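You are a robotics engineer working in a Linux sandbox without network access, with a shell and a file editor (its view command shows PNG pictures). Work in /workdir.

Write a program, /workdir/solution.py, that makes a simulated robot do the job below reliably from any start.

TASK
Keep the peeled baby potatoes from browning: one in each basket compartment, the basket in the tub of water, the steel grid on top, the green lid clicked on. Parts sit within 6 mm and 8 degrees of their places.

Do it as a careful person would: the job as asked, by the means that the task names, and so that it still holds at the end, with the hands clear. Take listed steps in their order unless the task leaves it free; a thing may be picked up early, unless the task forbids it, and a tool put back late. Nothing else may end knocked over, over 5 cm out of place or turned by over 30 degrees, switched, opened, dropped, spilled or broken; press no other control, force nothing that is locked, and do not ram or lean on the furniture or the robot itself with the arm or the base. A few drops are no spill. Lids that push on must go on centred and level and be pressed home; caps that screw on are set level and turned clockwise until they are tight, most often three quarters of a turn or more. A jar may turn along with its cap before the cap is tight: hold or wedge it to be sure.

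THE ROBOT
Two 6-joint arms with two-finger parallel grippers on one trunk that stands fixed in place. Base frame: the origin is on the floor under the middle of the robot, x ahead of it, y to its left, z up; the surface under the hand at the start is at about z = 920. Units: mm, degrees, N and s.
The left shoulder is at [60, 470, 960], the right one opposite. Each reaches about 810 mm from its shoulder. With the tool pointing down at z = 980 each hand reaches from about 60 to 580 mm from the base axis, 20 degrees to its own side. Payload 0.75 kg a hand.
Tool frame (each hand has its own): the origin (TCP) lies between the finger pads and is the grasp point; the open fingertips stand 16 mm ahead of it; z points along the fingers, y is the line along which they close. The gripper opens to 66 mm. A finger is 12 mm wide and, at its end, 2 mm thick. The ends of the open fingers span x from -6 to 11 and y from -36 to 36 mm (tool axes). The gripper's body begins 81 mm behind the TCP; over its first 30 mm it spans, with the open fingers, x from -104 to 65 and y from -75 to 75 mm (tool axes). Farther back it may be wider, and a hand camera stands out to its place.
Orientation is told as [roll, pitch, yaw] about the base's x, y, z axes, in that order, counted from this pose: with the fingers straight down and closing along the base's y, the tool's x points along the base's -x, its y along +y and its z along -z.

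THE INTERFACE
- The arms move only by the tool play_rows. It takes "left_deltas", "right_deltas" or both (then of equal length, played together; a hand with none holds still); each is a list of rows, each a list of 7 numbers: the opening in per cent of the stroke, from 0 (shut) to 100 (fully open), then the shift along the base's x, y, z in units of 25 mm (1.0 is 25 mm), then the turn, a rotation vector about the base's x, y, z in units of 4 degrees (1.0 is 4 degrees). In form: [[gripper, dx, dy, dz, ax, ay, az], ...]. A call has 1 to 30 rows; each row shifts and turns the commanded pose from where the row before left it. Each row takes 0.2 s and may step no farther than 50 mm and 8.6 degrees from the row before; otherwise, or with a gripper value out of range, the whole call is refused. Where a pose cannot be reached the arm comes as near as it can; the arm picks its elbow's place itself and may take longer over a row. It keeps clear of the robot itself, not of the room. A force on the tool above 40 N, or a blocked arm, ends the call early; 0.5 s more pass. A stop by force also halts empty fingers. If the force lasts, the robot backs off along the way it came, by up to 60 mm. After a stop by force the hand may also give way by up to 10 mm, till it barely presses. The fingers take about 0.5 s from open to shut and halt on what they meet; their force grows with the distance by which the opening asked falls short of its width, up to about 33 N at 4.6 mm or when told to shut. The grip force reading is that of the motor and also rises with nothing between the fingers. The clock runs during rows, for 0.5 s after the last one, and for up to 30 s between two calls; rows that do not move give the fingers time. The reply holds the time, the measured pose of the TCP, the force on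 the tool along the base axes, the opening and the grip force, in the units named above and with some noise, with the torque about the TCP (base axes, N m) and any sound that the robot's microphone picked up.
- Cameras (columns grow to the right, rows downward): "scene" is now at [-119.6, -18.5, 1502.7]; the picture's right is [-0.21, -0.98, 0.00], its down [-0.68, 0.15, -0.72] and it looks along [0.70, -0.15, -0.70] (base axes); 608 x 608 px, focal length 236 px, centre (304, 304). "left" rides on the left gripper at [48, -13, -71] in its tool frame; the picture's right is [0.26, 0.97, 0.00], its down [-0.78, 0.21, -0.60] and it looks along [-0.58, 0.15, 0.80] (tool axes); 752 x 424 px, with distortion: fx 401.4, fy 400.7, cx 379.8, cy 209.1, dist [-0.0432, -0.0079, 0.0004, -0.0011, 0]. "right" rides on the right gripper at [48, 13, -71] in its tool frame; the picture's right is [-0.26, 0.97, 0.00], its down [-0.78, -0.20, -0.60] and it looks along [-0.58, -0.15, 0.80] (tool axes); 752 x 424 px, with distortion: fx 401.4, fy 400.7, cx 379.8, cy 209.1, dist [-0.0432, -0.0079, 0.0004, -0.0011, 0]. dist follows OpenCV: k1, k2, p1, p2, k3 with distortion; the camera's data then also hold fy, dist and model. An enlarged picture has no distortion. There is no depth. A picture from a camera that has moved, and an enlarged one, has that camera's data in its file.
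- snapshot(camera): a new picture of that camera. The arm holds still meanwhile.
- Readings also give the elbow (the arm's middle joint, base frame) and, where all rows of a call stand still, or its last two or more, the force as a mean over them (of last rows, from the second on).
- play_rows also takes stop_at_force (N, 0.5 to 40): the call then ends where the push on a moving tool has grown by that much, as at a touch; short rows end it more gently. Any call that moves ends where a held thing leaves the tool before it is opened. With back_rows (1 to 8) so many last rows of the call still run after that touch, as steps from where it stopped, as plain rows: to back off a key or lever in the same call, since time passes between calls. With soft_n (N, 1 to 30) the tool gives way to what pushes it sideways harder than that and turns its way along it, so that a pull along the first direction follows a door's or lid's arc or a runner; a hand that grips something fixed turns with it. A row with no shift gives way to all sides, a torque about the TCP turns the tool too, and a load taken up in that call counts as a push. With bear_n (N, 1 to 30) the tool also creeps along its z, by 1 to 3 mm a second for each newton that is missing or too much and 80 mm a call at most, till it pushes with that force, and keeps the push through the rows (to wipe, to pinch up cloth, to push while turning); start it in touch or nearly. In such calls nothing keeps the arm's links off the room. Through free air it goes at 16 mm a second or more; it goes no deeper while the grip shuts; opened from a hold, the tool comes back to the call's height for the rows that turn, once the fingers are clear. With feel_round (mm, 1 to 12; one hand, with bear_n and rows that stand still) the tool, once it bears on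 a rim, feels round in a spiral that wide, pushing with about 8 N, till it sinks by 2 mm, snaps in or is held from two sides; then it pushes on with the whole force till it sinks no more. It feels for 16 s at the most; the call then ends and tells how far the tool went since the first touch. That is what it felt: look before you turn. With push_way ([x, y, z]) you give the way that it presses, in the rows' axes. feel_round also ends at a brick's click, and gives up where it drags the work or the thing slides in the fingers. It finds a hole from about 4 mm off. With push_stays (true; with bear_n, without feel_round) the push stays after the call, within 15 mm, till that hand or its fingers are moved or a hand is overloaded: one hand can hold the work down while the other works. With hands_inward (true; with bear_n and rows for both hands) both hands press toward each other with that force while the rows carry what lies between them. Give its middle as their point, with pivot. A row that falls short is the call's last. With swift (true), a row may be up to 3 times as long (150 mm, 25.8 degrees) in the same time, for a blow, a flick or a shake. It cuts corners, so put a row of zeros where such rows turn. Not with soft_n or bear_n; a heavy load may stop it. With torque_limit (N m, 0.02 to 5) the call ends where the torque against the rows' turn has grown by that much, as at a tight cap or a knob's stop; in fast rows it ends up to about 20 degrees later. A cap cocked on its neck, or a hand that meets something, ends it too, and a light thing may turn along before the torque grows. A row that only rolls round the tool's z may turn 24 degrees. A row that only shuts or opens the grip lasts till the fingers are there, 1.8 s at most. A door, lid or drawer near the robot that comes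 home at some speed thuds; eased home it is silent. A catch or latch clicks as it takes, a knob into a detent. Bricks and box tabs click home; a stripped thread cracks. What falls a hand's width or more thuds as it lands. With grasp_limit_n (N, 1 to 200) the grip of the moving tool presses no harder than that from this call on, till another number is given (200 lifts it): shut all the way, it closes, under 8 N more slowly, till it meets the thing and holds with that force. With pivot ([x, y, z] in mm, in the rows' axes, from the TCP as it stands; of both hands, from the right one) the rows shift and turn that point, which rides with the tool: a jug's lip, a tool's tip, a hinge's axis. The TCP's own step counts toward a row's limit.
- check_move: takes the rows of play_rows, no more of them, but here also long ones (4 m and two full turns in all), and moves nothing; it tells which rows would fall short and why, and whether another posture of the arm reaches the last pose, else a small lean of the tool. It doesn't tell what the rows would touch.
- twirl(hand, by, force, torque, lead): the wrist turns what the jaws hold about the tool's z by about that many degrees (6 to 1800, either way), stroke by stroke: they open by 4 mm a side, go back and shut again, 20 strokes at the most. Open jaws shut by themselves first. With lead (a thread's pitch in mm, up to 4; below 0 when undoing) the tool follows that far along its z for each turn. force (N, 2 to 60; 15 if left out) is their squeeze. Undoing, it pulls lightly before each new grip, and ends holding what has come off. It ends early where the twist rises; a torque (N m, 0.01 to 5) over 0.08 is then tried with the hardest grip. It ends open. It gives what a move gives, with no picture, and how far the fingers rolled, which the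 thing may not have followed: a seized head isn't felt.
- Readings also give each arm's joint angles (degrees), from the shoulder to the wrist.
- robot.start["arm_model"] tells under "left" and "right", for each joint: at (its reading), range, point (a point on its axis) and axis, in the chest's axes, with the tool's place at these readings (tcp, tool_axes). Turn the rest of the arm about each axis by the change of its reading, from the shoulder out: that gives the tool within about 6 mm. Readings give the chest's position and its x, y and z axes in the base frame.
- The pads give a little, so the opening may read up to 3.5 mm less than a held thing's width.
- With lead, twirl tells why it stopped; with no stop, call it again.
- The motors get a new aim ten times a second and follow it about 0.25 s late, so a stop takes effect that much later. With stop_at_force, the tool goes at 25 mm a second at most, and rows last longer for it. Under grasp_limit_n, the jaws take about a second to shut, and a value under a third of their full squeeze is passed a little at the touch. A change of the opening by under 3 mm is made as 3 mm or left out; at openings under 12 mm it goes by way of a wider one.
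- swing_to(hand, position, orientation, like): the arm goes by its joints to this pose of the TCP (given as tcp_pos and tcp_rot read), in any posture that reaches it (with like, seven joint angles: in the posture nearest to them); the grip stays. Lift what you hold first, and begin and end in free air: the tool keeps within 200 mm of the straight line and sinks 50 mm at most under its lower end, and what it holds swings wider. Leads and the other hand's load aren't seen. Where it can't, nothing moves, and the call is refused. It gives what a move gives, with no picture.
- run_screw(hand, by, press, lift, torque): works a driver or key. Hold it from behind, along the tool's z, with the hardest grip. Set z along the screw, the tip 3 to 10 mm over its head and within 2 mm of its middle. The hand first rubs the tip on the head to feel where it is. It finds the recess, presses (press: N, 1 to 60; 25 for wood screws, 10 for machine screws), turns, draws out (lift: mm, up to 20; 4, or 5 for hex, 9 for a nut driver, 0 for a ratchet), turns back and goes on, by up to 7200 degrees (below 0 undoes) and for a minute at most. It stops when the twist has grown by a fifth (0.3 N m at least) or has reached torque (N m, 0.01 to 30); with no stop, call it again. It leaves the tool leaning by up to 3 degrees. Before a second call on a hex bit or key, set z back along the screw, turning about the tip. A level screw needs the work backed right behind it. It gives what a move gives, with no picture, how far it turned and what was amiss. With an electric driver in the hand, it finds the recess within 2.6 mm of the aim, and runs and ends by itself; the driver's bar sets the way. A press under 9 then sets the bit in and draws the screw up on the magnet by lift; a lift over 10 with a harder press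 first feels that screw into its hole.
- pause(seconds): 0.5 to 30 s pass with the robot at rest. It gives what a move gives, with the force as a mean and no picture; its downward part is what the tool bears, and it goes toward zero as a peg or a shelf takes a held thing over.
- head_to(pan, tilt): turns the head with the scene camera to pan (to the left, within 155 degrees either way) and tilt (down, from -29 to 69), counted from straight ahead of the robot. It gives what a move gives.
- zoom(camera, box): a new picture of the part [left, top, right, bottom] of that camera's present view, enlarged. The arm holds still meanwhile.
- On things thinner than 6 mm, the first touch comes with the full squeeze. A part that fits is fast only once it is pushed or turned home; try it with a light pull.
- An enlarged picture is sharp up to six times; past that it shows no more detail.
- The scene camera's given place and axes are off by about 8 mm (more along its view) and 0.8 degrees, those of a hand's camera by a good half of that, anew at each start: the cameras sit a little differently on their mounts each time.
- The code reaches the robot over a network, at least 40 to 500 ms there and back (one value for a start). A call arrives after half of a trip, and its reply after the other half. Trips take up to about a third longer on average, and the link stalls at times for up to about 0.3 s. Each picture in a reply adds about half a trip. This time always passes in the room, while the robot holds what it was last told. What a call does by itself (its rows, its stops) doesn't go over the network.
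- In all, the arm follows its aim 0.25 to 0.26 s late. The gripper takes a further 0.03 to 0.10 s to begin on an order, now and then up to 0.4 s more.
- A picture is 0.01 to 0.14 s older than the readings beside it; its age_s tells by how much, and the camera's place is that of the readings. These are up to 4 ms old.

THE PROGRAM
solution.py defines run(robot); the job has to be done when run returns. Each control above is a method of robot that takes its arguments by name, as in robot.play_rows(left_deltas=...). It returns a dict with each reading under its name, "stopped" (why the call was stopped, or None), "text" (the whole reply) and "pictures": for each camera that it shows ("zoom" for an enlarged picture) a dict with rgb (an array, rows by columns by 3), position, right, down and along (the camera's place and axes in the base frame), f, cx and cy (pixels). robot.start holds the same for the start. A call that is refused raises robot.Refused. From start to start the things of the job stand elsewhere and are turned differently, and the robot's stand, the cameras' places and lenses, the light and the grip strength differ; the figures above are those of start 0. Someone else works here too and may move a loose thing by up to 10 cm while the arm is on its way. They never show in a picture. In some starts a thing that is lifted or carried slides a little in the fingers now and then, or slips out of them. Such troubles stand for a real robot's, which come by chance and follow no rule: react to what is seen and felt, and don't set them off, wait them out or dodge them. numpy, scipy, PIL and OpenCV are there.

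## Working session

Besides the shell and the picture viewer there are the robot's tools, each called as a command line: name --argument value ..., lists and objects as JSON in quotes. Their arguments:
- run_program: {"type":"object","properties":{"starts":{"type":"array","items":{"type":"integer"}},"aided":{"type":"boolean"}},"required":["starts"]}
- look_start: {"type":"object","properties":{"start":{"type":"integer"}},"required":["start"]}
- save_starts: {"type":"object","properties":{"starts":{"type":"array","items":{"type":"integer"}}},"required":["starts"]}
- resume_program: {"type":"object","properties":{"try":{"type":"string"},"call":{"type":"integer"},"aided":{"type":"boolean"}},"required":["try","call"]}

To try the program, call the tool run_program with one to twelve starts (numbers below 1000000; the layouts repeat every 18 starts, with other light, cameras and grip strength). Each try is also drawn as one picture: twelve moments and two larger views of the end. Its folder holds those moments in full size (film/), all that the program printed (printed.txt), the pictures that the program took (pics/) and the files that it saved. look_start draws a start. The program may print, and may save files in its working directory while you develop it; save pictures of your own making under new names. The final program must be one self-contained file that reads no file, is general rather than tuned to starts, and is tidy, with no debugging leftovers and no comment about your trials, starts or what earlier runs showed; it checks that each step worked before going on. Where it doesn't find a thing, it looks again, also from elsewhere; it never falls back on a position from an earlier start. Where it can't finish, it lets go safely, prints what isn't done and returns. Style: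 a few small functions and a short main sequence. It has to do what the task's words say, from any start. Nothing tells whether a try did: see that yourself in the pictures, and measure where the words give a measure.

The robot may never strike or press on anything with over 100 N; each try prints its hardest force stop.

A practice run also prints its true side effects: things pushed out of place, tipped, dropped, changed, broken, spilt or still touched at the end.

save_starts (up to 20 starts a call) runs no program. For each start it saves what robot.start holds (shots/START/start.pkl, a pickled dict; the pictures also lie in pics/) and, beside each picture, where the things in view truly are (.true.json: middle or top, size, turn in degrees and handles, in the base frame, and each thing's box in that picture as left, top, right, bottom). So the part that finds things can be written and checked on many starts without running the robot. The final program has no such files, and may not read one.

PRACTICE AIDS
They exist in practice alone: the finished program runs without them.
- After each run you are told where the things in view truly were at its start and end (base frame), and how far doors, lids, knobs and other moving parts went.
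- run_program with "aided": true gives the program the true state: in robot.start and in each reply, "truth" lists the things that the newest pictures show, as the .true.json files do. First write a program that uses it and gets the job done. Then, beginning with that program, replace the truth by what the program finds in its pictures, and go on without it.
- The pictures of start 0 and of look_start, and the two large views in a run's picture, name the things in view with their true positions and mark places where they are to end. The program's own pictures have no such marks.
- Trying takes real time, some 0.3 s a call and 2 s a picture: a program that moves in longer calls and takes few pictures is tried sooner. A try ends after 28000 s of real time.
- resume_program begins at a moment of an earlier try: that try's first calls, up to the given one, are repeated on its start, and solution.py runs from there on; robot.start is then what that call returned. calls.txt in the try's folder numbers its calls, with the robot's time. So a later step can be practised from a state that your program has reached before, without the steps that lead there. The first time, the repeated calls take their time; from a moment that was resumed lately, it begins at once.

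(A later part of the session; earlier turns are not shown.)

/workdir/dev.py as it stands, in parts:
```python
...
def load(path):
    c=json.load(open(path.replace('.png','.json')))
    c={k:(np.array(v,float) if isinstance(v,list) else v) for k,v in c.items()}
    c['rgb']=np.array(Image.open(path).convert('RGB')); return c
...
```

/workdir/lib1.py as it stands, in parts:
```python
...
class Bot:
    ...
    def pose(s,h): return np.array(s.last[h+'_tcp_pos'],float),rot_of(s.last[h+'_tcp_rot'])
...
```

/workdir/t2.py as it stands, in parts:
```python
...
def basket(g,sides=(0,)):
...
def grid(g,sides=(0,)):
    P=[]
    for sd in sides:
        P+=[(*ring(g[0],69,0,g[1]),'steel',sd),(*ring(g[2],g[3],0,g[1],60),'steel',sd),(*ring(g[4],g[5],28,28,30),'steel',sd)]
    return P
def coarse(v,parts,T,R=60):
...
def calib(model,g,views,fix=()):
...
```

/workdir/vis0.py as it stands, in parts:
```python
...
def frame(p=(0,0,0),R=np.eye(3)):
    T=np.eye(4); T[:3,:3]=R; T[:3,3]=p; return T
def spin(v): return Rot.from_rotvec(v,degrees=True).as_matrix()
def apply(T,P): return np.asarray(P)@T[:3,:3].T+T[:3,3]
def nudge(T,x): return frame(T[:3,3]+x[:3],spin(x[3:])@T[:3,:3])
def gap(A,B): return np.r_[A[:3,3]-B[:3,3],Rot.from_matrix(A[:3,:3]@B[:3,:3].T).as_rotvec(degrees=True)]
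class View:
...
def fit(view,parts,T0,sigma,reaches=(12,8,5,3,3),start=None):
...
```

View /workdir/tmp/a.png

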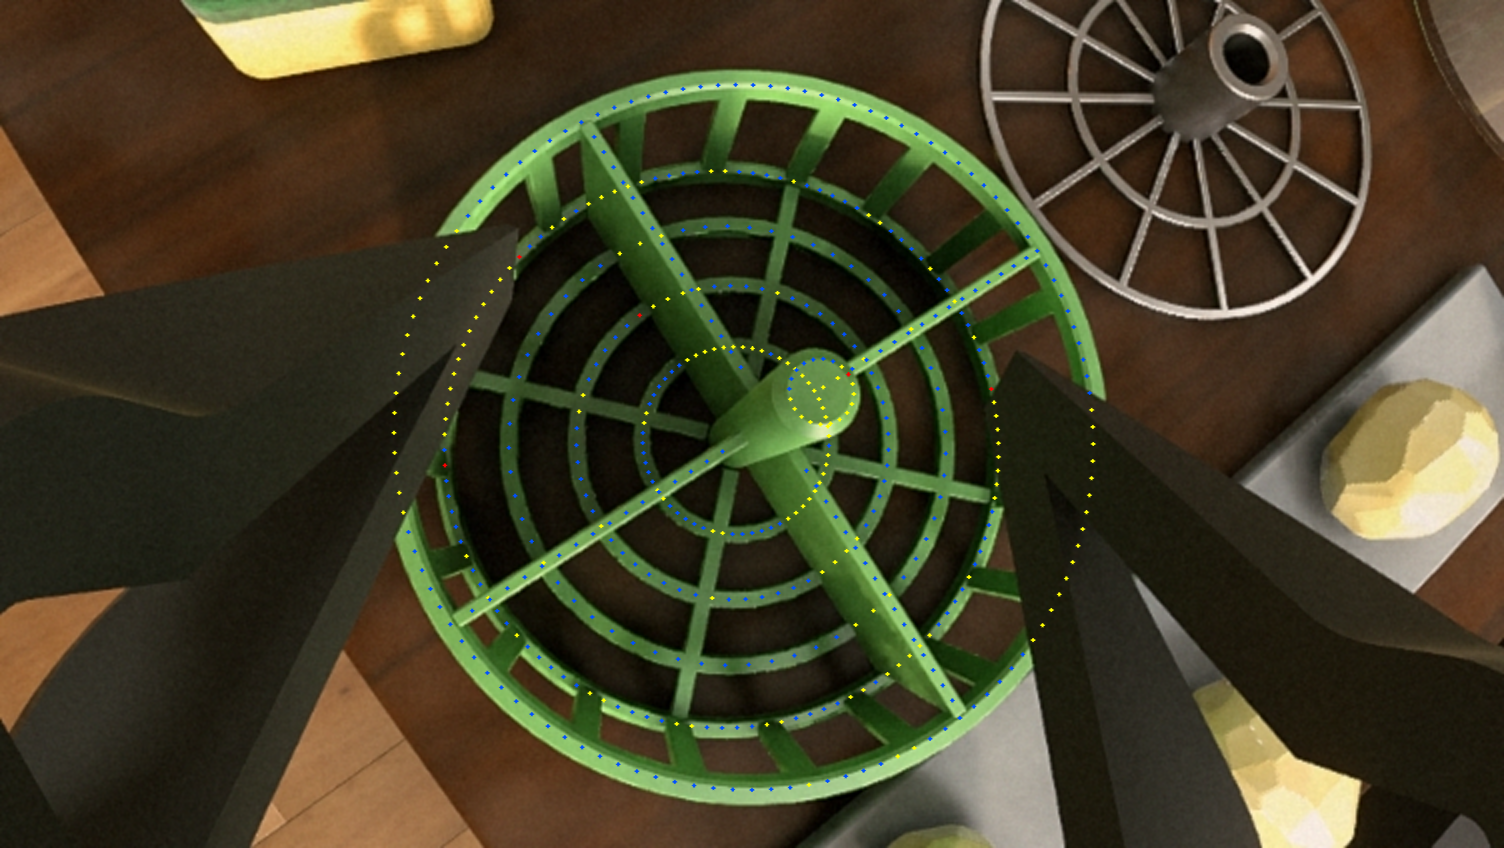

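```bash
cd /workdir; cat > t3.py <<'EOF'
from t2 import *
Gv=[View(r['pictures']['left']) for tag,r in L if tag=='G' and 'left' in r['pictures']]
T0=frame([500,89,920]);T1=frame([553,120,920])
views=[(Gv[0],T0),(Gv[1],T0),(Gv[3],T1)]+[(View(r['pictures']['zoom']),T0) for tag,r in L if 'grid' in tag]+[(View(load('runs/003_start0/pics/'+n+'.png')),frame([464,-13,920])) for n in('016_left','004_zoom')]
gg,Ts=calib(grid,np.array([66.5,2,39,41,9.5,13]),views)
import glob
g=np.array([69,43,48,69,73,4,48,1.5,24,40,56,2,3.])
for run,T0 in (('005_start7',frame([494,264,920],spin([0,0,-2]))),('005_start0',frame([471,162,920],spin([0,0,3]))),('005_start11',frame([520,127,920],spin([0,0,-2])))):
    print(run)
    for f in sorted(glob.glob(f'runs/{run}/pics/*left.png'))[1:17]:
        v=View(load(f)); T,i=fit(v,basket(g),T0,[20,20,20,6,6,5],(10,8,6,4,3,3,2),coarse(v,basket(g),T0))
        true=T0@np.linalg.inv(T)@v.pose
        print(f[-12:],gap(true,v.pose),round(i['frac'],2),round(i['rms'],2),v.pose[:3,3],v.pose[:3,2])
EOF
time python3 t3.py
```

```text
[-2.17 -2.67 -7.17  0.09  0.12  0.06] 0.94 0.3
[-2.78 -2.89 -6.82  0.02  0.1   0.08] 0.89 0.38
[-2.99 -0.82 -6.89 -0.14 -0.06  0.03] 0.77 0.36
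[-2.43  4.54 -8.17 -0.09  0.67  0.02] 0.8 0.44
[-4.42 -3.87 10.98 -2.9   2.11  0.2 ] 0.9 0.4
[-10.55  -8.93   4.14  -0.96   0.26   0.02] 0.85 0.47
[66.57  0.91 38.45 40.91  9.17 12.69] 85.81532092106028 [ 0.16  0.16  0.14  0.03  0.   -0.25]
[66.58  0.8  38.47 40.9   9.1  12.62] 72.45966962270407 [ 0.19  0.18  0.17  0.12  0.05 -0.16]
[66.6   0.84 38.47 40.9   9.07 12.64] 71.31446235319825 [ 0.19  0.19  0.18  0.11  0.05 -0.13]
[66.81  0.68 38.65 40.85  9.28 12.49] 56.74200105242502 [0.37 0.43 0.38 0.44 0.28 0.23]
[66.66  0.75 38.53 40.88  9.22 12.54] 54.989310739217046 [ 0.25  0.28  0.24  0.22  0.13 -0.02]
005_start7
009_left.png [-3.98  3.29  4.98 -0.37  1.53 -1.5 ] 0.54 0.46 [ 361.2  289.2 1140.2] [ 0.57 -0.11 -0.81]
012_left.png [-4.77 -0.55  4.04  0.08  1.66 -1.23] 0.47 0.45 [ 352.1  231.6 1126.9] [ 0.63  0.15 -0.76]
014_left.png [-2.09  5.76  4.77 -0.59  1.41 -1.72] 0.55 0.43 [ 369.9  355.2 1164.6] [ 0.45 -0.35 -0.82]
017_left.png [-3.86 -2.44  3.45  0.28  1.55 -1.19] 0.49 0.45 [ 355.5  205.9 1128.2] [ 0.62  0.27 -0.74]
020_left.png [ 1.3  -4.37  2.9   0.06  1.81 -1.36] 0.53 0.46 [ 437.   149.  1139.2] [ 0.24  0.53 -0.81]
022_left.png [ 4.67 -3.52  2.51 -0.02  1.6  -1.57] 0.62 0.44 [ 511.5  168.4 1156.1] [-0.1   0.44 -0.89]
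024_left.png [ 7.03  1.14  4.03 -0.59  1.04 -1.45] 0.65 0.35 [ 544.3  256.9 1145.5] [-0.27  0.05 -0.96]
028_left.png [ 6.86  0.84  3.91 -0.53  1.04 -1.49] 0.65 0.34 [ 543.1  257.9 1144.3] [-0.27  0.05 -0.96]
031_left.png [ 7.11  0.86  3.98 -0.59  1.06 -1.46] 0.66 0.33 [ 540.3  257.4 1143.7] [-0.27  0.05 -0.96]
035_left.png [ 7.07  0.76  3.84 -0.52  1.02 -1.47] 0.67 0.35 [ 541.9  258.4 1144.3] [-0.27  0.05 -0.96]
039_left.png [ 7.15  0.81  4.28 -0.46  1.02 -1.49] 0.69 0.32 [ 537.6  258.5 1154.9] [-0.25  0.04 -0.97]
042_left.png [ 6.81  0.59  4.24 -0.49  0.97 -1.49] 0.69 0.32 [ 538.   258.  1155.9] [-0.25  0.04 -0.97]
046_left.png [ 7.36  0.78  4.   -0.55  1.07 -1.47] 0.66 0.35 [ 542.2  256.7 1147.9] [-0.27  0.05 -0.96]
048_left.png [ 4.31  1.99  5.92 -0.16  0.06 -1.14] 0.74 0.32 [ 494.6  304.2 1154. ] [-0.02 -0.2  -0.98]
051_left.png [ 4.81  2.7   5.99 -0.21  0.18 -0.99] 0.65 0.36 [ 492.5  296.2 1115.6] [-0.   -0.2  -0.98]
054_left.png [ 3.75  3.84  6.7  -0.36 -0.3  -1.14] 0.67 0.41 [ 463.7  350.6 1200.1] [ 0.1  -0.32 -0.94]
005_start0
009_left.png [ 0.79  0.   -9.22  2.82 -1.19 -2.27] 0.6 0.48 [ 347.8  212.7 1134.7] [ 0.55 -0.22 -0.81]
011_left.png [  1.44   0.67 -10.36   2.81  -1.34  -2.38] 0.53 0.44 [ 326.  158. 1120.] [ 0.66  0.03 -0.76]
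013_left.png [ 1.09 -0.22 -8.13  2.8  -0.97 -2.19] 0.61 0.44 [ 368.   273.3 1157.9] [ 0.39 -0.42 -0.82]
016_left.png [  1.43  -0.36 -11.56   2.95  -1.47  -2.37] 0.54 0.46 [ 324.8  129.1 1124.4] [ 0.66  0.16 -0.73]
018_left.png [  0.24  -1.95 -12.03   2.72  -1.3   -1.94] 0.55 0.42 [ 394.6   57.6 1135. ] [ 0.33  0.49 -0.81]
020_left.png [  1.47  -4.23 -11.91   2.91  -0.92  -1.49] 0.65 0.42 [ 470.7   63.1 1153.9] [-0.02  0.45 -0.89]
023_left.png [  0.87  -6.59 -11.88   2.96  -0.97  -2.39] 0.67 0.43 [ 521.7  143.  1139.6] [-0.27  0.1  -0.96]
026_left.png [  1.21  -6.5  -11.74   2.97  -0.95  -2.35] 0.66 0.42 [ 521.6  143.1 1140.3] [-0.27  0.1  -0.96]
029_left.png [  1.46  -6.54 -12.02   3.01  -0.97  -2.37] 0.68 0.42 [ 518.6  144.1 1144. ] [-0.26  0.1  -0.96]
033_left.png [  0.95  -6.55 -11.63   2.96  -1.    -2.37] 0.68 0.43 [ 521.1  141.6 1139.9] [-0.27  0.1  -0.96]
036_left.png [  1.    -6.72 -11.57   3.03  -1.02  -2.35] 0.71 0.45 [ 517.5  146.  1149.7] [-0.25  0.09 -0.96]
039_left.png [  0.97  -6.75 -11.86   3.01  -1.05  -2.3 ] 0.68 0.42 [ 516.7  144.6 1151.1] [-0.25  0.09 -0.96]
043_left.png [  0.79  -6.43 -11.66   2.97  -0.98  -2.37] 0.67 0.42 [ 523.   142.6 1140. ] [-0.27  0.1  -0.96]
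045_left.png [  0.57 -10.39 -11.34   3.16  -1.24  -3.04] 0.76 0.38 [ 482.2  198.9 1146.3] [-0.08 -0.19 -0.98]
048_left.png [ -0.03 -11.09 -11.     3.04  -1.19  -3.43] 0.66 0.45 [ 477.9  193.3 1109.7] [-0.05 -0.2  -0.98]
050_left.png [  1.65 -11.58 -10.82   3.21  -1.24  -2.97] 0.75 0.39 [ 461.8  249.5 1191.8] [ 0.01 -0.33 -0.94]
005_start11
009_left.png [ 1.16  1.6  -7.04  2.78  1.16  0.86] 0.53 0.45 [ 397.4  177.2 1135.5] [ 0.55 -0.22 -0.81]
011_left.png [ 2.41  0.39 -8.35  2.83  1.13  0.94] 0.46 0.43 [ 375.   120.5 1113.2] [ 0.65  0.03 -0.76]
013_left.png [ 1.51  3.05 -6.52  2.59  1.26  0.79] 0.6 0.45 [ 418.3  239.5 1159.8] [ 0.39 -0.42 -0.82]
016_left.png [ 4.11 -1.18 -8.87  2.66  1.41  0.96] 0.49 0.46 [ 373.3   93.5 1122.2] [ 0.66  0.17 -0.73]
018_left.png [-7.55  5.27 11.88  3.54  1.68  1.01] 0.13 0.57 [ 418.1   44.7 1132.2] [ 0.48  0.4  -0.78]
020_left.png [  1.17   2.06 -14.11   2.27   1.45   1.33] 0.5 0.44 [ 422.4   43.2 1131.2] [ 0.45  0.42 -0.79]
023_left.png [11.45 -7.26 15.81 -0.22 -1.51  0.26] 0.71 0.36 [ 477.4  103.4 1124.7] [ 0.16  0.31 -0.94]
026_left.png [  7.17  -4.79 -11.53   2.36   1.94   0.17] 0.61 0.38 [ 477.4  103.3 1121.8] [ 0.16  0.31 -0.94]
029_left.png [  8.48  -5.92 -11.37   2.35   1.88   0.17] 0.64 0.4 [ 473.7  105.3 1124.6] [ 0.16  0.31 -0.94]
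033_left.png [  8.29  -5.76 -11.52   2.37   1.87   0.14] 0.62 0.38 [ 474.   103.7 1122.8] [ 0.16  0.31 -0.94]
036_left.png [  8.68  -5.71 -11.28   2.29   1.94   0.23] 0.65 0.39 [ 473.1  108.3 1133.9] [ 0.17  0.3  -0.94]
039_left.png [  8.88  -5.81 -11.13   2.29   1.97   0.18] 0.62 0.39 [ 470.1  105.9 1134.7] [ 0.17  0.3  -0.94]
043_left.png [  8.22  -5.63 -11.31   2.33   1.87   0.19] 0.62 0.39 [ 478.1  105.6 1121.3] [ 0.16  0.32 -0.94]
045_left.png [ 8.04 -7.92 -9.64  1.65  2.32 -0.98] 0.55 0.48 [ 438.5  159.9 1126.2] [ 0.34  0.04 -0.94]
048_left.png [ 6.82 -7.86 -9.35  1.45  2.2  -1.24] 0.41 0.4 [ 433.4  152.5 1089.1] [ 0.36  0.02 -0.93]
051_left.png [ 8.96 -9.23 -8.74  1.28  2.47 -1.51] 0.62 0.45 [ 418.   209.1 1174.3] [ 0.43 -0.1  -0.9 ]
real	0m14.197s
user	0m16.538s
sys	0m0.343s
```

```bash
cd /workdir; cat > kin0.py <<'EOF'
from vis0 import *
SH={'left':np.array([60,470,960.]),'right':np.array([60,-470,960.])}
UP,BEND,FORE,HAND=305.9,11.25,300.,200.
def Rz(a): return spin([0,0,a])
def Ry(a): return spin([0,a,0])
def fk(h,q,pts=False):
    A=Rz(q[0]); e=SH[h]+A@Ry(q[1]+BEND)[:,2]*UP; F=A@Ry(q[1]+q[2]); w=e+F[:,2]*FORE
    G=F@Rz(q[3]); R=G@Ry(q[4])@Rz(q[5]); T=frame(w+R[:,2]*HAND,R)
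    return (T,e,w,[A[:,2],A[:,1],A[:,1],F[:,2],G[:,1],R[:,2]]) if pts else T
def ik(h,T):
    w=T[:3,3]-T[:3,2]*HAND-SH[h]; d=np.linalg.norm(w); q0=np.degrees(np.arctan2(w[1],w[0]))
    k=np.degrees(np.arccos(np.clip((d*d-UP**2-FORE**2)/(2*UP*FORE),-1,1)))
    q1=np.degrees(np.arccos(w[2]/d)-np.arctan2(FORE*np.sin(np.radians(k)),UP+FORE*np.cos(np.radians(k))))-BEND; q2=k+BEND
    M=(Rz(q0)@Ry(q1+q2)).T@T[:3,:3]
    return np.r_[q0,q1,q2,Rot.from_matrix(M).as_euler('ZYZ',degrees=True)]
R0=np.diag([-1.,1,-1])
def read(r,h): return frame(r[h+'_tcp_pos'],Rot.from_euler('xyz',r[h+'_tcp_rot'],degrees=True).as_matrix()@R0)
def joints(r,h):
    q=np.delete(r[h+'_joint angles'],2); return q*([-1,1,1,-1,1,-1] if h=='left' else 1)
EOF
cat > t4.py <<'EOF'
from t2 import *; from kin0 import *
E=[];M={'left':[],'right':[]}
last={}
for tag,r in L:
    last.update(r)
    if 'left_tcp_pos' in r:
        for h in SH:
            E.append(np.r_[gap(fk(h,joints(r,h)),read(r,h)),ik(h,read(r,h))-joints(r,h)])
    for h in SH:
        if h in r['pictures']:
            m=np.linalg.inv(read(last,h))@View(r['pictures'][h]).pose; M[h].append(np.r_[m[:3,3],m[:3,0],m[:3,2]])
            if len(M[h])==2: print(tag,r.keys())
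print(np.mean(E,0),np.std(E,0),np.abs(E).max(0))
np.set_printoptions(precision=4)
for h in SH: print(np.median(M[h],0),np.std(M[h],0))
for s in range(18):
    d=pickle.load(open(f'shots/{s}/start.pkl','rb'))
    for h in ['left']:
        m=np.linalg.inv(read(d,h))@View(d['pictures'][h]).pose; p=d['pictures'][h]; print(s,m[:3,3],m[:3,2],p['f'],p['cx'],p['cy'],d['chest position'])
EOF
python3 t4.py
```

```text
B dict_keys(['stopped', 'text', 'taken', 'truth', 'pictures'])
L dict_keys(['stopped', 'text', 'taken', 'truth', 'pictures'])
[ 0.19 -0.06 -0.11  0.   -0.01 -0.    0.01 -0.03 -0.    0.    0.04 -0.  ] [0.2  0.25 0.22 0.05 0.05 0.07 0.05 0.04 0.05 0.06 0.06 0.09] [0.7  0.82 0.7  0.11 0.16 0.16 0.1  0.11 0.21 0.16 0.2  0.18]
[ 48.274  -12.2317 -70.7467   0.2567   0.9665  -0.0005  -0.5753   0.153    0.8036] [0.3877 0.5201 0.3222 0.0013 0.0003 0.0015 0.0018 0.0014 0.0012]
[ 48.473   13.0385 -71.476   -0.2552   0.9669  -0.0005  -0.5779  -0.1527   0.8019] [0.9141 0.4558 0.3441 0.0009 0.0003 0.0011 0.0014 0.001  0.0011]
0 [ 48.2409 -13.1769 -70.5218] [-0.5754  0.153   0.8034] 401.4 379.8 209.1 [0.1, 0.0, 959.9]
1 [ 47.3451 -12.7    -70.9081] [-0.5759  0.1527  0.8031] 401.4 379.8 209.1 [-0.0, -0.1, 960.0]
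2 [ 47.7677 -13.3218 -70.5363] [-0.5775  0.1535  0.8019] 401.4 379.8 209.1 [0.0, -0.1, 960.0]
3 [ 48.4669 -13.5865 -70.7676] [-0.5774  0.1541  0.8018] 401.4 379.8 209.1 [-0.0, -0.0, 960.1]
4 [ 48.4442 -12.8097 -70.9759] [-0.5772  0.1514  0.8024] 401.4 379.8 209.1 [-0.1, -0.0, 960.0]
5 [ 48.1187 -13.3652 -70.8193] [-0.577   0.1515  0.8026] 401.4 379.8 209.1 [-0.1, 0.1, 959.9]
6 [ 47.9441 -13.4    -70.8018] [-0.578   0.1513  0.8019] 401.4 379.8 209.1 [0.1, -0.0, 960.0]
7 [ 48.2449 -13.1862 -70.7481] [-0.5778  0.152   0.8019] 401.4 379.8 209.1 [0.0, -0.2, 959.9]
8 [ 47.7203 -13.0636 -70.9209] [-0.5769  0.1534  0.8023] 401.4 379.8 209.1 [0.2, 0.1, 960.2]
9 [ 48.4446 -13.1056 -70.6289] [-0.577   0.1538  0.8021] 401.4 379.8 209.1 [0.1, -0.1, 960.0]
10 [ 48.5682 -13.2806 -70.7712] [-0.5767  0.1519  0.8027] 401.4 379.8 209.1 [-0.0, -0.1, 960.1]
11 [ 47.67   -12.1762 -70.9443] [-0.5777  0.1522  0.8019] 401.4 379.8 209.1 [0.1, -0.0, 960.1]
12 [ 47.3661 -12.2859 -70.8393] [-0.5765  0.1543  0.8024] 401.4 379.8 209.1 [-0.0, 0.1, 960.2]
13 [ 47.1152 -12.409  -70.7827] [-0.5761  0.1546  0.8026] 401.4 379.8 209.1 [0.2, 0.0, 960.0]
14 [ 48.2432 -11.8436 -70.6438] [-0.5776  0.1531  0.8019] 401.4 379.8 209.1 [-0.2, -0.1, 960.0]
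15 [ 48.6994 -12.7439 -70.8163] [-0.576   0.1535  0.8029] 401.4 379.8 209.1 [-0.0, 0.0, 959.9]
16 [ 47.2148 -12.2088 -70.7841] [-0.5762  0.1499  0.8034] 401.4 379.8 209.1 [0.0, 0.1, 960.0]
17 [ 48.4952 -11.8583 -70.8912] [-0.5753  0.1517  0.8038] 401.4 379.8 209.1 [0.1, -0.1, 959.9]
```

```bash
cd /workdir; cat >> kin0.py <<'EOF'
def mount(h):
    s=1 if h=='left' else -1
    r=np.array([0.2560*s,0.9667,0]); a=np.array([-0.577,0.1528*s,0.8023]); a/=np.linalg.norm(a); d=np.cross(a,r); d/=np.linalg.norm(d)
    return frame([48,-12.8*s,-70.8],np.column_stack([np.cross(d,a),d,a]))
def torques(h,q,load=0):
    T,e,w,ax=fk(h,q,True); s=SH[h]
    ms=[(0.8,s+(e-s)*0.68,1),(0.74,e+(w-e)*0.55,2),(0.12,w+T[:3,2]*45,4),(0.65+0.0,apply(T,[-20,0,-105]),5),(load,T[:3,3],5)]
    piv=[s,s,e,w,w,w]
    return np.array([sum(np.cross(p-piv[j],[0,0,-9.81*m])@ax[j] for m,p,k in ms if k>=j) for j in range(6)])/1000
EOF
cat > t5.py <<'EOF'
from t2 import *; from kin0 import *
import glob
g=np.array([69,43,48,69,73,4,48,1.5,24,40,56,2,3.]); gg=np.array([66.5,1,38.5,41,9.2,12.6])
D={}
for run,T0,G0 in (('005_start7',frame([494,264,920],spin([0,0,-2])),frame([500,89,920])),('005_start0',frame([471,162,920],spin([0,0,3])),frame([464,-13,920])),('005_start11',frame([520,127,920],spin([0,0,-2])),None)):
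    obs=[]
    for k,f in enumerate(sorted(glob.glob(f'runs/{run}/pics/*left.png'))[1:(19 if G0 is not None else 17)]):
        v=View(load(f)); m,Tw=(basket(g),T0) if k<16 else (grid(gg),G0)
        T,i=fit(v,m,Tw,[20,20,20,6,6,5],(10,8,6,4,3,3,2),coarse(v,m,Tw))
        if i['frac']>0.35 and f!='runs/005_start11/pics/023_left.png': obs.append((k>=16,Tw,v.pose,T,i['A']))
    D[run]=obs
pickle.dump(D,open('tmp/obs.pkl','wb'))
EOF
cat > t6.py <<'EOF'
from dev import *; from kin0 import *
np.set_printoptions(precision=2,suppress=True,linewidth=190)
D=pickle.load(open('tmp/obs.pkl','rb')); h='left'; M=mount(h)
for run,obs in D.items():
  Q=[ik(h,o[2]@np.linalg.inv(M)) for o in obs]; TQ=[torques(h,q) for q in Q]
  for name,sig in (('off',np.r_[[2]*6,[1e-3]*6,[4]*3,[.5]*3]),('off+comp',np.r_[[2]*6,[1e-3,.3,.5,2,2,2],[4]*3,[.5]*3])):
    sig=np.r_[sig,[.4,.4,.4],[.4,.4,1e-3]]
    def res(x,raw=False):
        out=[]
        for (isg,Tw,cam,T,A),q,tq in zip(obs,Q,TQ):
            true=fk(h,q+x[:6]+x[6:12]*tq)@nudge(M,x[12:18]); o=x[18+3*isg:][:3]
            pred=cam@np.linalg.inv(true)@nudge(Tw,np.r_[o[:2],0,0,0,o[2]])
            e=gap(pred,T)
            if isg: e[5]=0
            out.append(e if raw else e/[.3,.3,.3,.15,.15,.15])
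        return np.array(out) if raw else np.r_[np.ravel(out),x/sig]
    r=least_squares(res,np.zeros(24)); print(run,name,r.cost,'\n',r.x,'\n sd',np.sqrt(np.diag(np.linalg.inv(r.jac.T@r.jac))),'\n',res(r.x,True).std(0))
  if run=='005_start7': print(res(r.x,True))
EOF
python3 t5.py; python3 t6.py
```

```text
005_start7 off 49.66504456481978 
 [ 0.73  0.32 -0.19 -1.27  0.87  2.31  0.   -0.   -0.   -0.   -0.   -0.    6.46 -2.47 -4.23 -0.39  0.05  0.15 -1.14  0.48 -0.41  0.04  0.07  0.  ] 
 sd [0.04 0.07 0.08 0.04 0.05 0.49 0.   0.   0.   0.   0.   0.   0.21 0.5  0.32 0.05 0.04 0.48 0.25 0.27 0.12 0.29 0.3  0.  ] 
 [0.16 0.09 0.36 0.17 0.16 0.06]
005_start7 off+comp 37.03795634033252 
 [ 0.73  1.    0.89 -1.28  0.85  2.43 -0.   -0.07 -0.36 -0.36  0.29 -0.43  6.6  -2.22 -5.23 -0.38  0.07  0.16 -0.57  0.24 -0.53  0.32 -0.19  0.  ] 
 sd [0.04 0.16 0.55 0.04 0.07 0.5  0.   0.01 0.15 0.2  0.34 1.8  0.23 0.51 0.48 0.05 0.04 0.48 0.31 0.28 0.13 0.3  0.31 0.  ] 
 [0.15 0.1  0.24 0.18 0.13 0.06]
[[-0.08  0.21  0.19 -0.04  0.1  -0.06]
 [-0.24 -0.04  0.07 -0.04  0.01  0.09]
 [ 0.04  0.11  0.41  0.04  0.16 -0.19]
 [ 0.19 -0.05  0.24 -0.07 -0.04  0.08]
 [ 0.37 -0.03 -0.14 -0.05  0.05  0.09]
 [ 0.14 -0.1  -0.1   0.06 -0.04 -0.02]
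 [-0.03  0.07 -0.13 -0.12  0.12  0.04]
 [-0.19  0.03 -0.24 -0.07  0.11 -0.  ]
 [-0.07 -0.1  -0.16 -0.12  0.14  0.02]
 [ 0.05  0.04 -0.34 -0.05  0.11  0.02]
 [ 0.14  0.16  0.08 -0.05  0.11  0.01]
 [ 0.   -0.14 -0.03 -0.07  0.07  0.01]
 [ 0.14 -0.14 -0.1  -0.1   0.15  0.03]
 [-0.09 -0.07 -0.23 -0.03 -0.17  0.  ]
 [-0.07  0.06  0.13 -0.13 -0.07 -0.01]
 [ 0.02 -0.12 -0.3  -0.28 -0.03 -0.04]
 [-0.    0.02  0.54  0.43 -0.29  0.  ]
 [-0.18  0.08  0.16  0.48 -0.24  0.  ]]
005_start0 off 35.508341268416736 
 [-0.83  0.35 -0.19  2.72  0.65  1.53  0.   -0.    0.   -0.    0.   -0.    0.27 -1.2   8.22 -0.27 -0.08  0.11 -0.6   1.01  0.11 -0.8   0.39 -0.  ] 
 sd [0.04 0.07 0.08 0.04 0.05 0.49 0.   0.   0.   0.   0.   0.   0.2  0.45 0.32 0.05 0.04 0.48 0.25 0.26 0.12 0.29 0.28 0.  ] 
 [0.18 0.12 0.26 0.14 0.09 0.04]
005_start0 off+comp 26.297249002235283 
 [-0.79  1.05 -0.42  2.68  0.69  1.72 -0.   -0.06 -0.04 -0.41  0.4   0.    0.48 -0.86  7.34 -0.26 -0.07  0.12  0.13  0.5  -0.03 -0.63  0.17 -0.  ] 
 sd [0.04 0.18 0.48 0.05 0.07 0.5  0.   0.01 0.13 0.21 0.34 1.81 0.21 0.46 0.52 0.05 0.04 0.48 0.31 0.29 0.13 0.31 0.3  0.  ] 
 [0.17 0.11 0.18 0.15 0.09 0.04]
005_start11 off 324.8069044566925 
 [ 0.    1.95 -2.03  1.39  2.74 -1.45  0.   -0.    0.   -0.    0.    0.    3.4  -1.61  3.23 -0.06  0.12 -0.08 -2.06  1.43  0.86  0.    0.    0.  ] 
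 sd [0.05 0.1  0.11 0.05 0.06 0.5  0.   0.   0.   0.   0.   0.   0.26 0.49 0.46 0.07 0.05 0.48 0.32 0.36 0.13 0.4  0.4  0.  ] 
 [0.9  1.14 1.23 0.06 0.13 0.17]
005_start11 off+comp 143.09388911493616 
 [ 0.32  5.3   0.19  1.01  2.53 -0.09 -0.   -0.31 -0.95 -1.94  1.85  2.04  5.15 -0.77 -0.17 -0.27  0.11 -0.01  0.44 -0.31 -0.17  0.    0.    0.  ] 
 sd [0.06 0.22 0.59 0.06 0.09 0.51 0.   0.02 0.14 0.31 0.37 1.48 0.3  0.51 0.68 0.07 0.06 0.48 0.37 0.38 0.16 0.4  0.4  0.  ] 
 [0.66 0.67 0.74 0.16 0.2  0.04]
```

```bash
mkdir -p /workdir/src; cd /workdir; cat > src/a_geom.py <<'EOF'
import cv2
import numpy as np
from scipy.optimize import least_squares
from scipy.spatial.transform import Rotation

UP = np.array([0.0, 0.0, 1.0])
TABLE = 920.0


class Trouble(Exception):
    """A step did not work; the caller looks again and retries."""


# ---------------------------------------------------------------- poses

def frame(place=(0, 0, 0), axes=np.eye(3)):
    place, axes = np.asarray(place, float), np.asarray(axes, float)
    pose = np.zeros(np.broadcast_shapes(place.shape[:-1], axes.shape[:-2]) + (4, 4))
    pose[..., :3, :3], pose[..., :3, 3], pose[..., 3, 3] = axes, place, 1
    return pose


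def spin(vector):
    return Rotation.from_rotvec(vector, degrees=True).as_matrix()


def about(axis, angle):
    """Rotation matrices about the base axis number 0, 1 or 2."""
    c, s = np.cos(np.radians(angle)), np.sin(np.radians(angle))
    axes = np.zeros(np.shape(angle) + (3, 3))
    i, j = (axis + 1) % 3, (axis + 2) % 3
    axes[..., axis, axis] = 1
    axes[..., i, i], axes[..., i, j], axes[..., j, i], axes[..., j, j] = c, -s, s, c
    return axes


def apply(pose, points):
    """Points (n, 3) carried by one pose or by a stack of poses."""
    return points @ pose[..., :3, :3].swapaxes(-1, -2) + (pose[..., None, :3, 3] if pose.ndim > 2 else pose[:3, 3])


def nudge(pose, step):
    """The pose shifted by step[:3] and turned about its own origin by step[3:]."""
    return frame(pose[:3, 3] + step[:3], spin(step[3:]) @ pose[:3, :3])


def shifted(pose, shift):
    return frame(pose[..., :3, 3] + shift, pose[..., :3, :3])


def gap(a, b):
    """The step that takes pose b to pose a."""
    turn = Rotation.from_matrix(a[..., :3, :3] @ b[..., :3, :3].swapaxes(-1, -2))
    return np.concatenate([a[..., :3, 3] - b[..., :3, 3], turn.as_rotvec(degrees=True)], -1)


def norm(vector):
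    return np.linalg.norm(vector, axis=-1)


def heading(vector):
    return np.degrees(np.arctan2(vector[..., 1], vector[..., 0]))


def tilt(pose):
    return np.degrees(np.arccos(np.clip(pose[2, 2], -1, 1)))


inverse = np.linalg.inv


# ---------------------------------------------------------------- arm geometry

SHOULDER = {"left": np.array([60.0, 470.0, 960.0]), "right": np.array([60.0, -470.0, 960.0])}
UPPER_ARM, FOREARM, HAND, ELBOW_CRANK = 305.9, 300.0, 200.0, 11.25
JOINT_LOW = np.array([-100, -60, 28, -120, 15, -170.0])
JOINT_HIGH = np.array([100, 65, 150, 120, 120, 170.0])
DOWN = np.diag([-1.0, 1.0, -1.0])


def tool_axes(bearing, lean, roll):
    """Fingers leaning from straight down toward a bearing; roll 180 puts the camera on top."""
    return about(2, bearing) @ about(1, -np.asarray(lean)) @ about(2, roll) @ DOWN


def links(side, q):
    """Elbow, wrist, forearm axes and tool pose at joint angles q."""
    base = about(2, q[..., 0])
    elbow = SHOULDER[side] + UPPER_ARM * (base @ about(1, q[..., 1] + ELBOW_CRANK))[..., 2]
    forearm = base @ about(1, q[..., 1] + q[..., 2]) @ about(2, q[..., 3])
    wrist = elbow + FOREARM * forearm[..., 2]
    axes = forearm @ about(1, q[..., 4]) @ about(2, q[..., 5])
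    return elbow, wrist, forearm, frame(wrist + HAND * axes[..., 2], axes)


def forward(side, q):
    return links(side, q)[3]


def joints(side, pose):
    """Joint angles for tool poses; out of reach, the elbow comes out straight."""
    wrist = pose[..., :3, 3] - HAND * pose[..., :3, 2] - SHOULDER[side]
    reach = norm(wrist)
    bend = np.arccos(np.clip((reach ** 2 - UPPER_ARM ** 2 - FOREARM ** 2) / (2 * UPPER_ARM * FOREARM), -1, 1))
    pitch = np.arccos(wrist[..., 2] / reach) - np.arctan2(FOREARM * np.sin(bend), UPPER_ARM + FOREARM * np.cos(bend))
    m = (about(2, heading(wrist)) @ about(1, np.degrees(pitch + bend))).swapaxes(-1, -2) @ pose[..., :3, :3]
    q = np.degrees(np.stack([np.arctan2(wrist[..., 1], wrist[..., 0]), pitch, bend,
                             np.arctan2(m[..., 1, 2], m[..., 0, 2]), np.arccos(np.clip(m[..., 2, 2], -1, 1)),
                             np.arctan2(m[..., 2, 1], -m[..., 2, 0])], -1))
    return q + [0, -ELBOW_CRANK, ELBOW_CRANK, 0, 0, 0]


def joint_margin(q):
    return np.minimum(q - JOINT_LOW, JOINT_HIGH - q).min(-1)


def gravity_load(side, q):
    """Rough torque of the arm's own weight on each joint (N m)."""
    elbow, wrist, forearm, tool = links(side, q)
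    shoulder, pitch_axis = SHOULDER[side], about(2, q[..., 0])[..., 1]
    hand = wrist + 85 * tool[..., :3, 2] - 17 * tool[..., :3, 0]

    def torque(pivot, axis, masses):
        return sum((np.cross(place - pivot, -9.81e-3 * mass * UP) * axis).sum(-1) for mass, place in masses)

    masses = [(0.8, 0.3 * shoulder + 0.7 * elbow), (0.75, 0.45 * elbow + 0.55 * wrist), (0.8, hand)]
    return np.stack([0 * q[..., 0], torque(shoulder, pitch_axis, masses), torque(elbow, pitch_axis, masses[1:]),
                     torque(wrist, forearm[..., 2], masses[2:]), torque(wrist, forearm[..., 1], masses[2:]),
                     torque(wrist, tool[..., :3, 2], masses[2:])], -1)


def camera_mount(side):
    sign = 1 if side == "left" else -1
    axes = np.column_stack([[0.256 * sign, 0.9667, 0], [-0.7756, 0.2054 * sign, -0.5969], [-0.577, 0.1528 * sign, 0.8023]])
    return frame([48, -12.8 * sign, -70.8], Rotation.from_matrix(axes).as_matrix())
EOF
cat > src/collect.py <<'EOF'
import pickle
np.set_printoptions(precision=1,suppress=True,linewidth=170)
class Bot:
    def __init__(s,robot):
        s.r=robot; s.last=dict(robot.start); s.log=[]; s.grip={'left':100,'right':100}
        s.cmd={h:s.pose(h) for h in s.grip}; s.cam=robot.start['pictures']['scene']; s.note(robot.start,'start')
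    def pose(s,h): return frame(s.last[h+'_tcp_pos'],Rotation.from_euler('xyz',s.last[h+'_tcp_rot'],degrees=True).as_matrix()@DOWN)
    def note(s,r,tag=''):
        s.last.update(r); s.log.append((tag,r)); return r
    def swing(s,h,T):
        qa,qb=joints(h,s.cmd[h]),joints(h,T)
        n=int(max(np.abs(qb-qa).max()/5,norm(T[:3,3]-s.cmd[h][:3,3])/25,2))+1
        P=forward(h,qa+(qb-qa)*np.linspace(0,1,n+1)[:,None]); d=gap(P[1:],P[:-1])/[25,25,25,4,4,4]
        rows=[[s.grip[h],*map(float,x)] for x in d]+[[s.grip[h],0,0,0,0,0,0]]*2
        while rows:
            r=s.note(s.r.play_rows(**{h+'_deltas':rows[:30]}),'go'); rows=rows[30:]
        s.cmd[h]=T; print(h,T[:3,3],qb,gap(s.pose(h),T),r['stopped'])
    def uv(s,p):
        c=s.cam; d=np.array(p)-c['position']; z=d@c['along']
        return np.array([c['cx']+c['f']*(d@c['right'])/z,c['cy']+c['f']*(d@c['down'])/z]),z
    def zoom(s,p,half,tag):
        u,z=s.uv(p); h=half*s.cam['f']/z
        return s.note(s.r.zoom(camera='scene',box=np.clip(np.r_[u-h,u+h],0,608).tolist()),tag)
    def look(s,h,P,dist,daz,lean,roll,tag):
        az=heading(P-SHOULDER[h])+daz
        for l in range(lean,70,5):
            C=frame([0,0,0],tool_axes(az,l,roll))@camera_mount(h)
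            T=frame(P-C[:3,2]*dist-C[:3,3],tool_axes(az,l,roll))
            if joint_margin(joints(h,T))>0 and T[2,3]>1075:
                s.swing(h,T); s.note(s.r.snapshot(camera=h),tag); return
        print('no look',h,roll)
    def park(s,h): s.swing(h,frame([300,SHOULDER[h][1]*1.1,1160],DOWN))
def run(robot):
    b=Bot(robot)
    b.park('left'); b.park('right')
    U=np.array([b.uv([x,y,z])[0] for x in(220,700) for y in(-620,500) for z in(920,1020)])
    r=b.note(robot.zoom(camera='scene',box=np.clip(np.r_[U.min(0),U.max(0)],0,608).tolist()),'wide')
    print(r['pictures']['zoom']['rgb'].shape)
    T={t['name'].split()[-1]:np.array(t['centre']) for t in robot.start['truth']+r['truth'] if 'centre' in t}
    for n in ['basket','grid','tub','lid']: b.zoom(T[n],125,n)
    b.zoom(T['tub']+[-70,270,-40],220,'board')
    B=T['basket']
    for daz,lean,roll in ((0,5,-90),(0,0,0),(0,10,90),(-20,25,180)): b.look('left',B,280,daz,lean,roll,'L')
    b.look('left',(B+T['grid'])/2,300,-30,45,180,'L')
    b.look('left',T['tub']+[-70,270,-30],280,0,0,140,'L')
    b.park('left')
    for daz,lean,roll in ((0,5,-90),(0,0,0),(0,10,90)): b.look('right',T['lid'],300,daz,lean,roll,'R')
    b.look('right',(T['lid']+T['tub'])/2,320,-20,25,180,'R')
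    b.look('right',T['tub']+[0,0,40],260,-20,45,180,'R')
    b.look('right',T['tub']+[40,40,0],350,-20,55,180,'R')
    pickle.dump(b.log,open('log.pkl','wb'))
EOF
cat src/a_geom.py src/collect.py > solution.py; python3 -c "
exec(open('solution.py').read())
q=np.array([[10,20,60,30,70,150.],[-30,5,90,-20,40,-100]]);print(joints('left',forward('left',q)),gravity_load('left',q)); print(camera_mount('right'))"
```

```text
[[  10.   20.   60.   30.   70.  150.]
 [ -30.    5.   90.  -20.   40. -100.]] [[ 0.   7.   3.7 -0.3  0.2 -0. ]
 [-0.   5.8  4.   0.   0.4 -0.1]]
[[ -0.3  -0.8  -0.6  48. ]
 [  1.   -0.2  -0.2  12.8]
 [ -0.   -0.6   0.8 -70.8]
 [  0.    0.    0.    1. ]]
```

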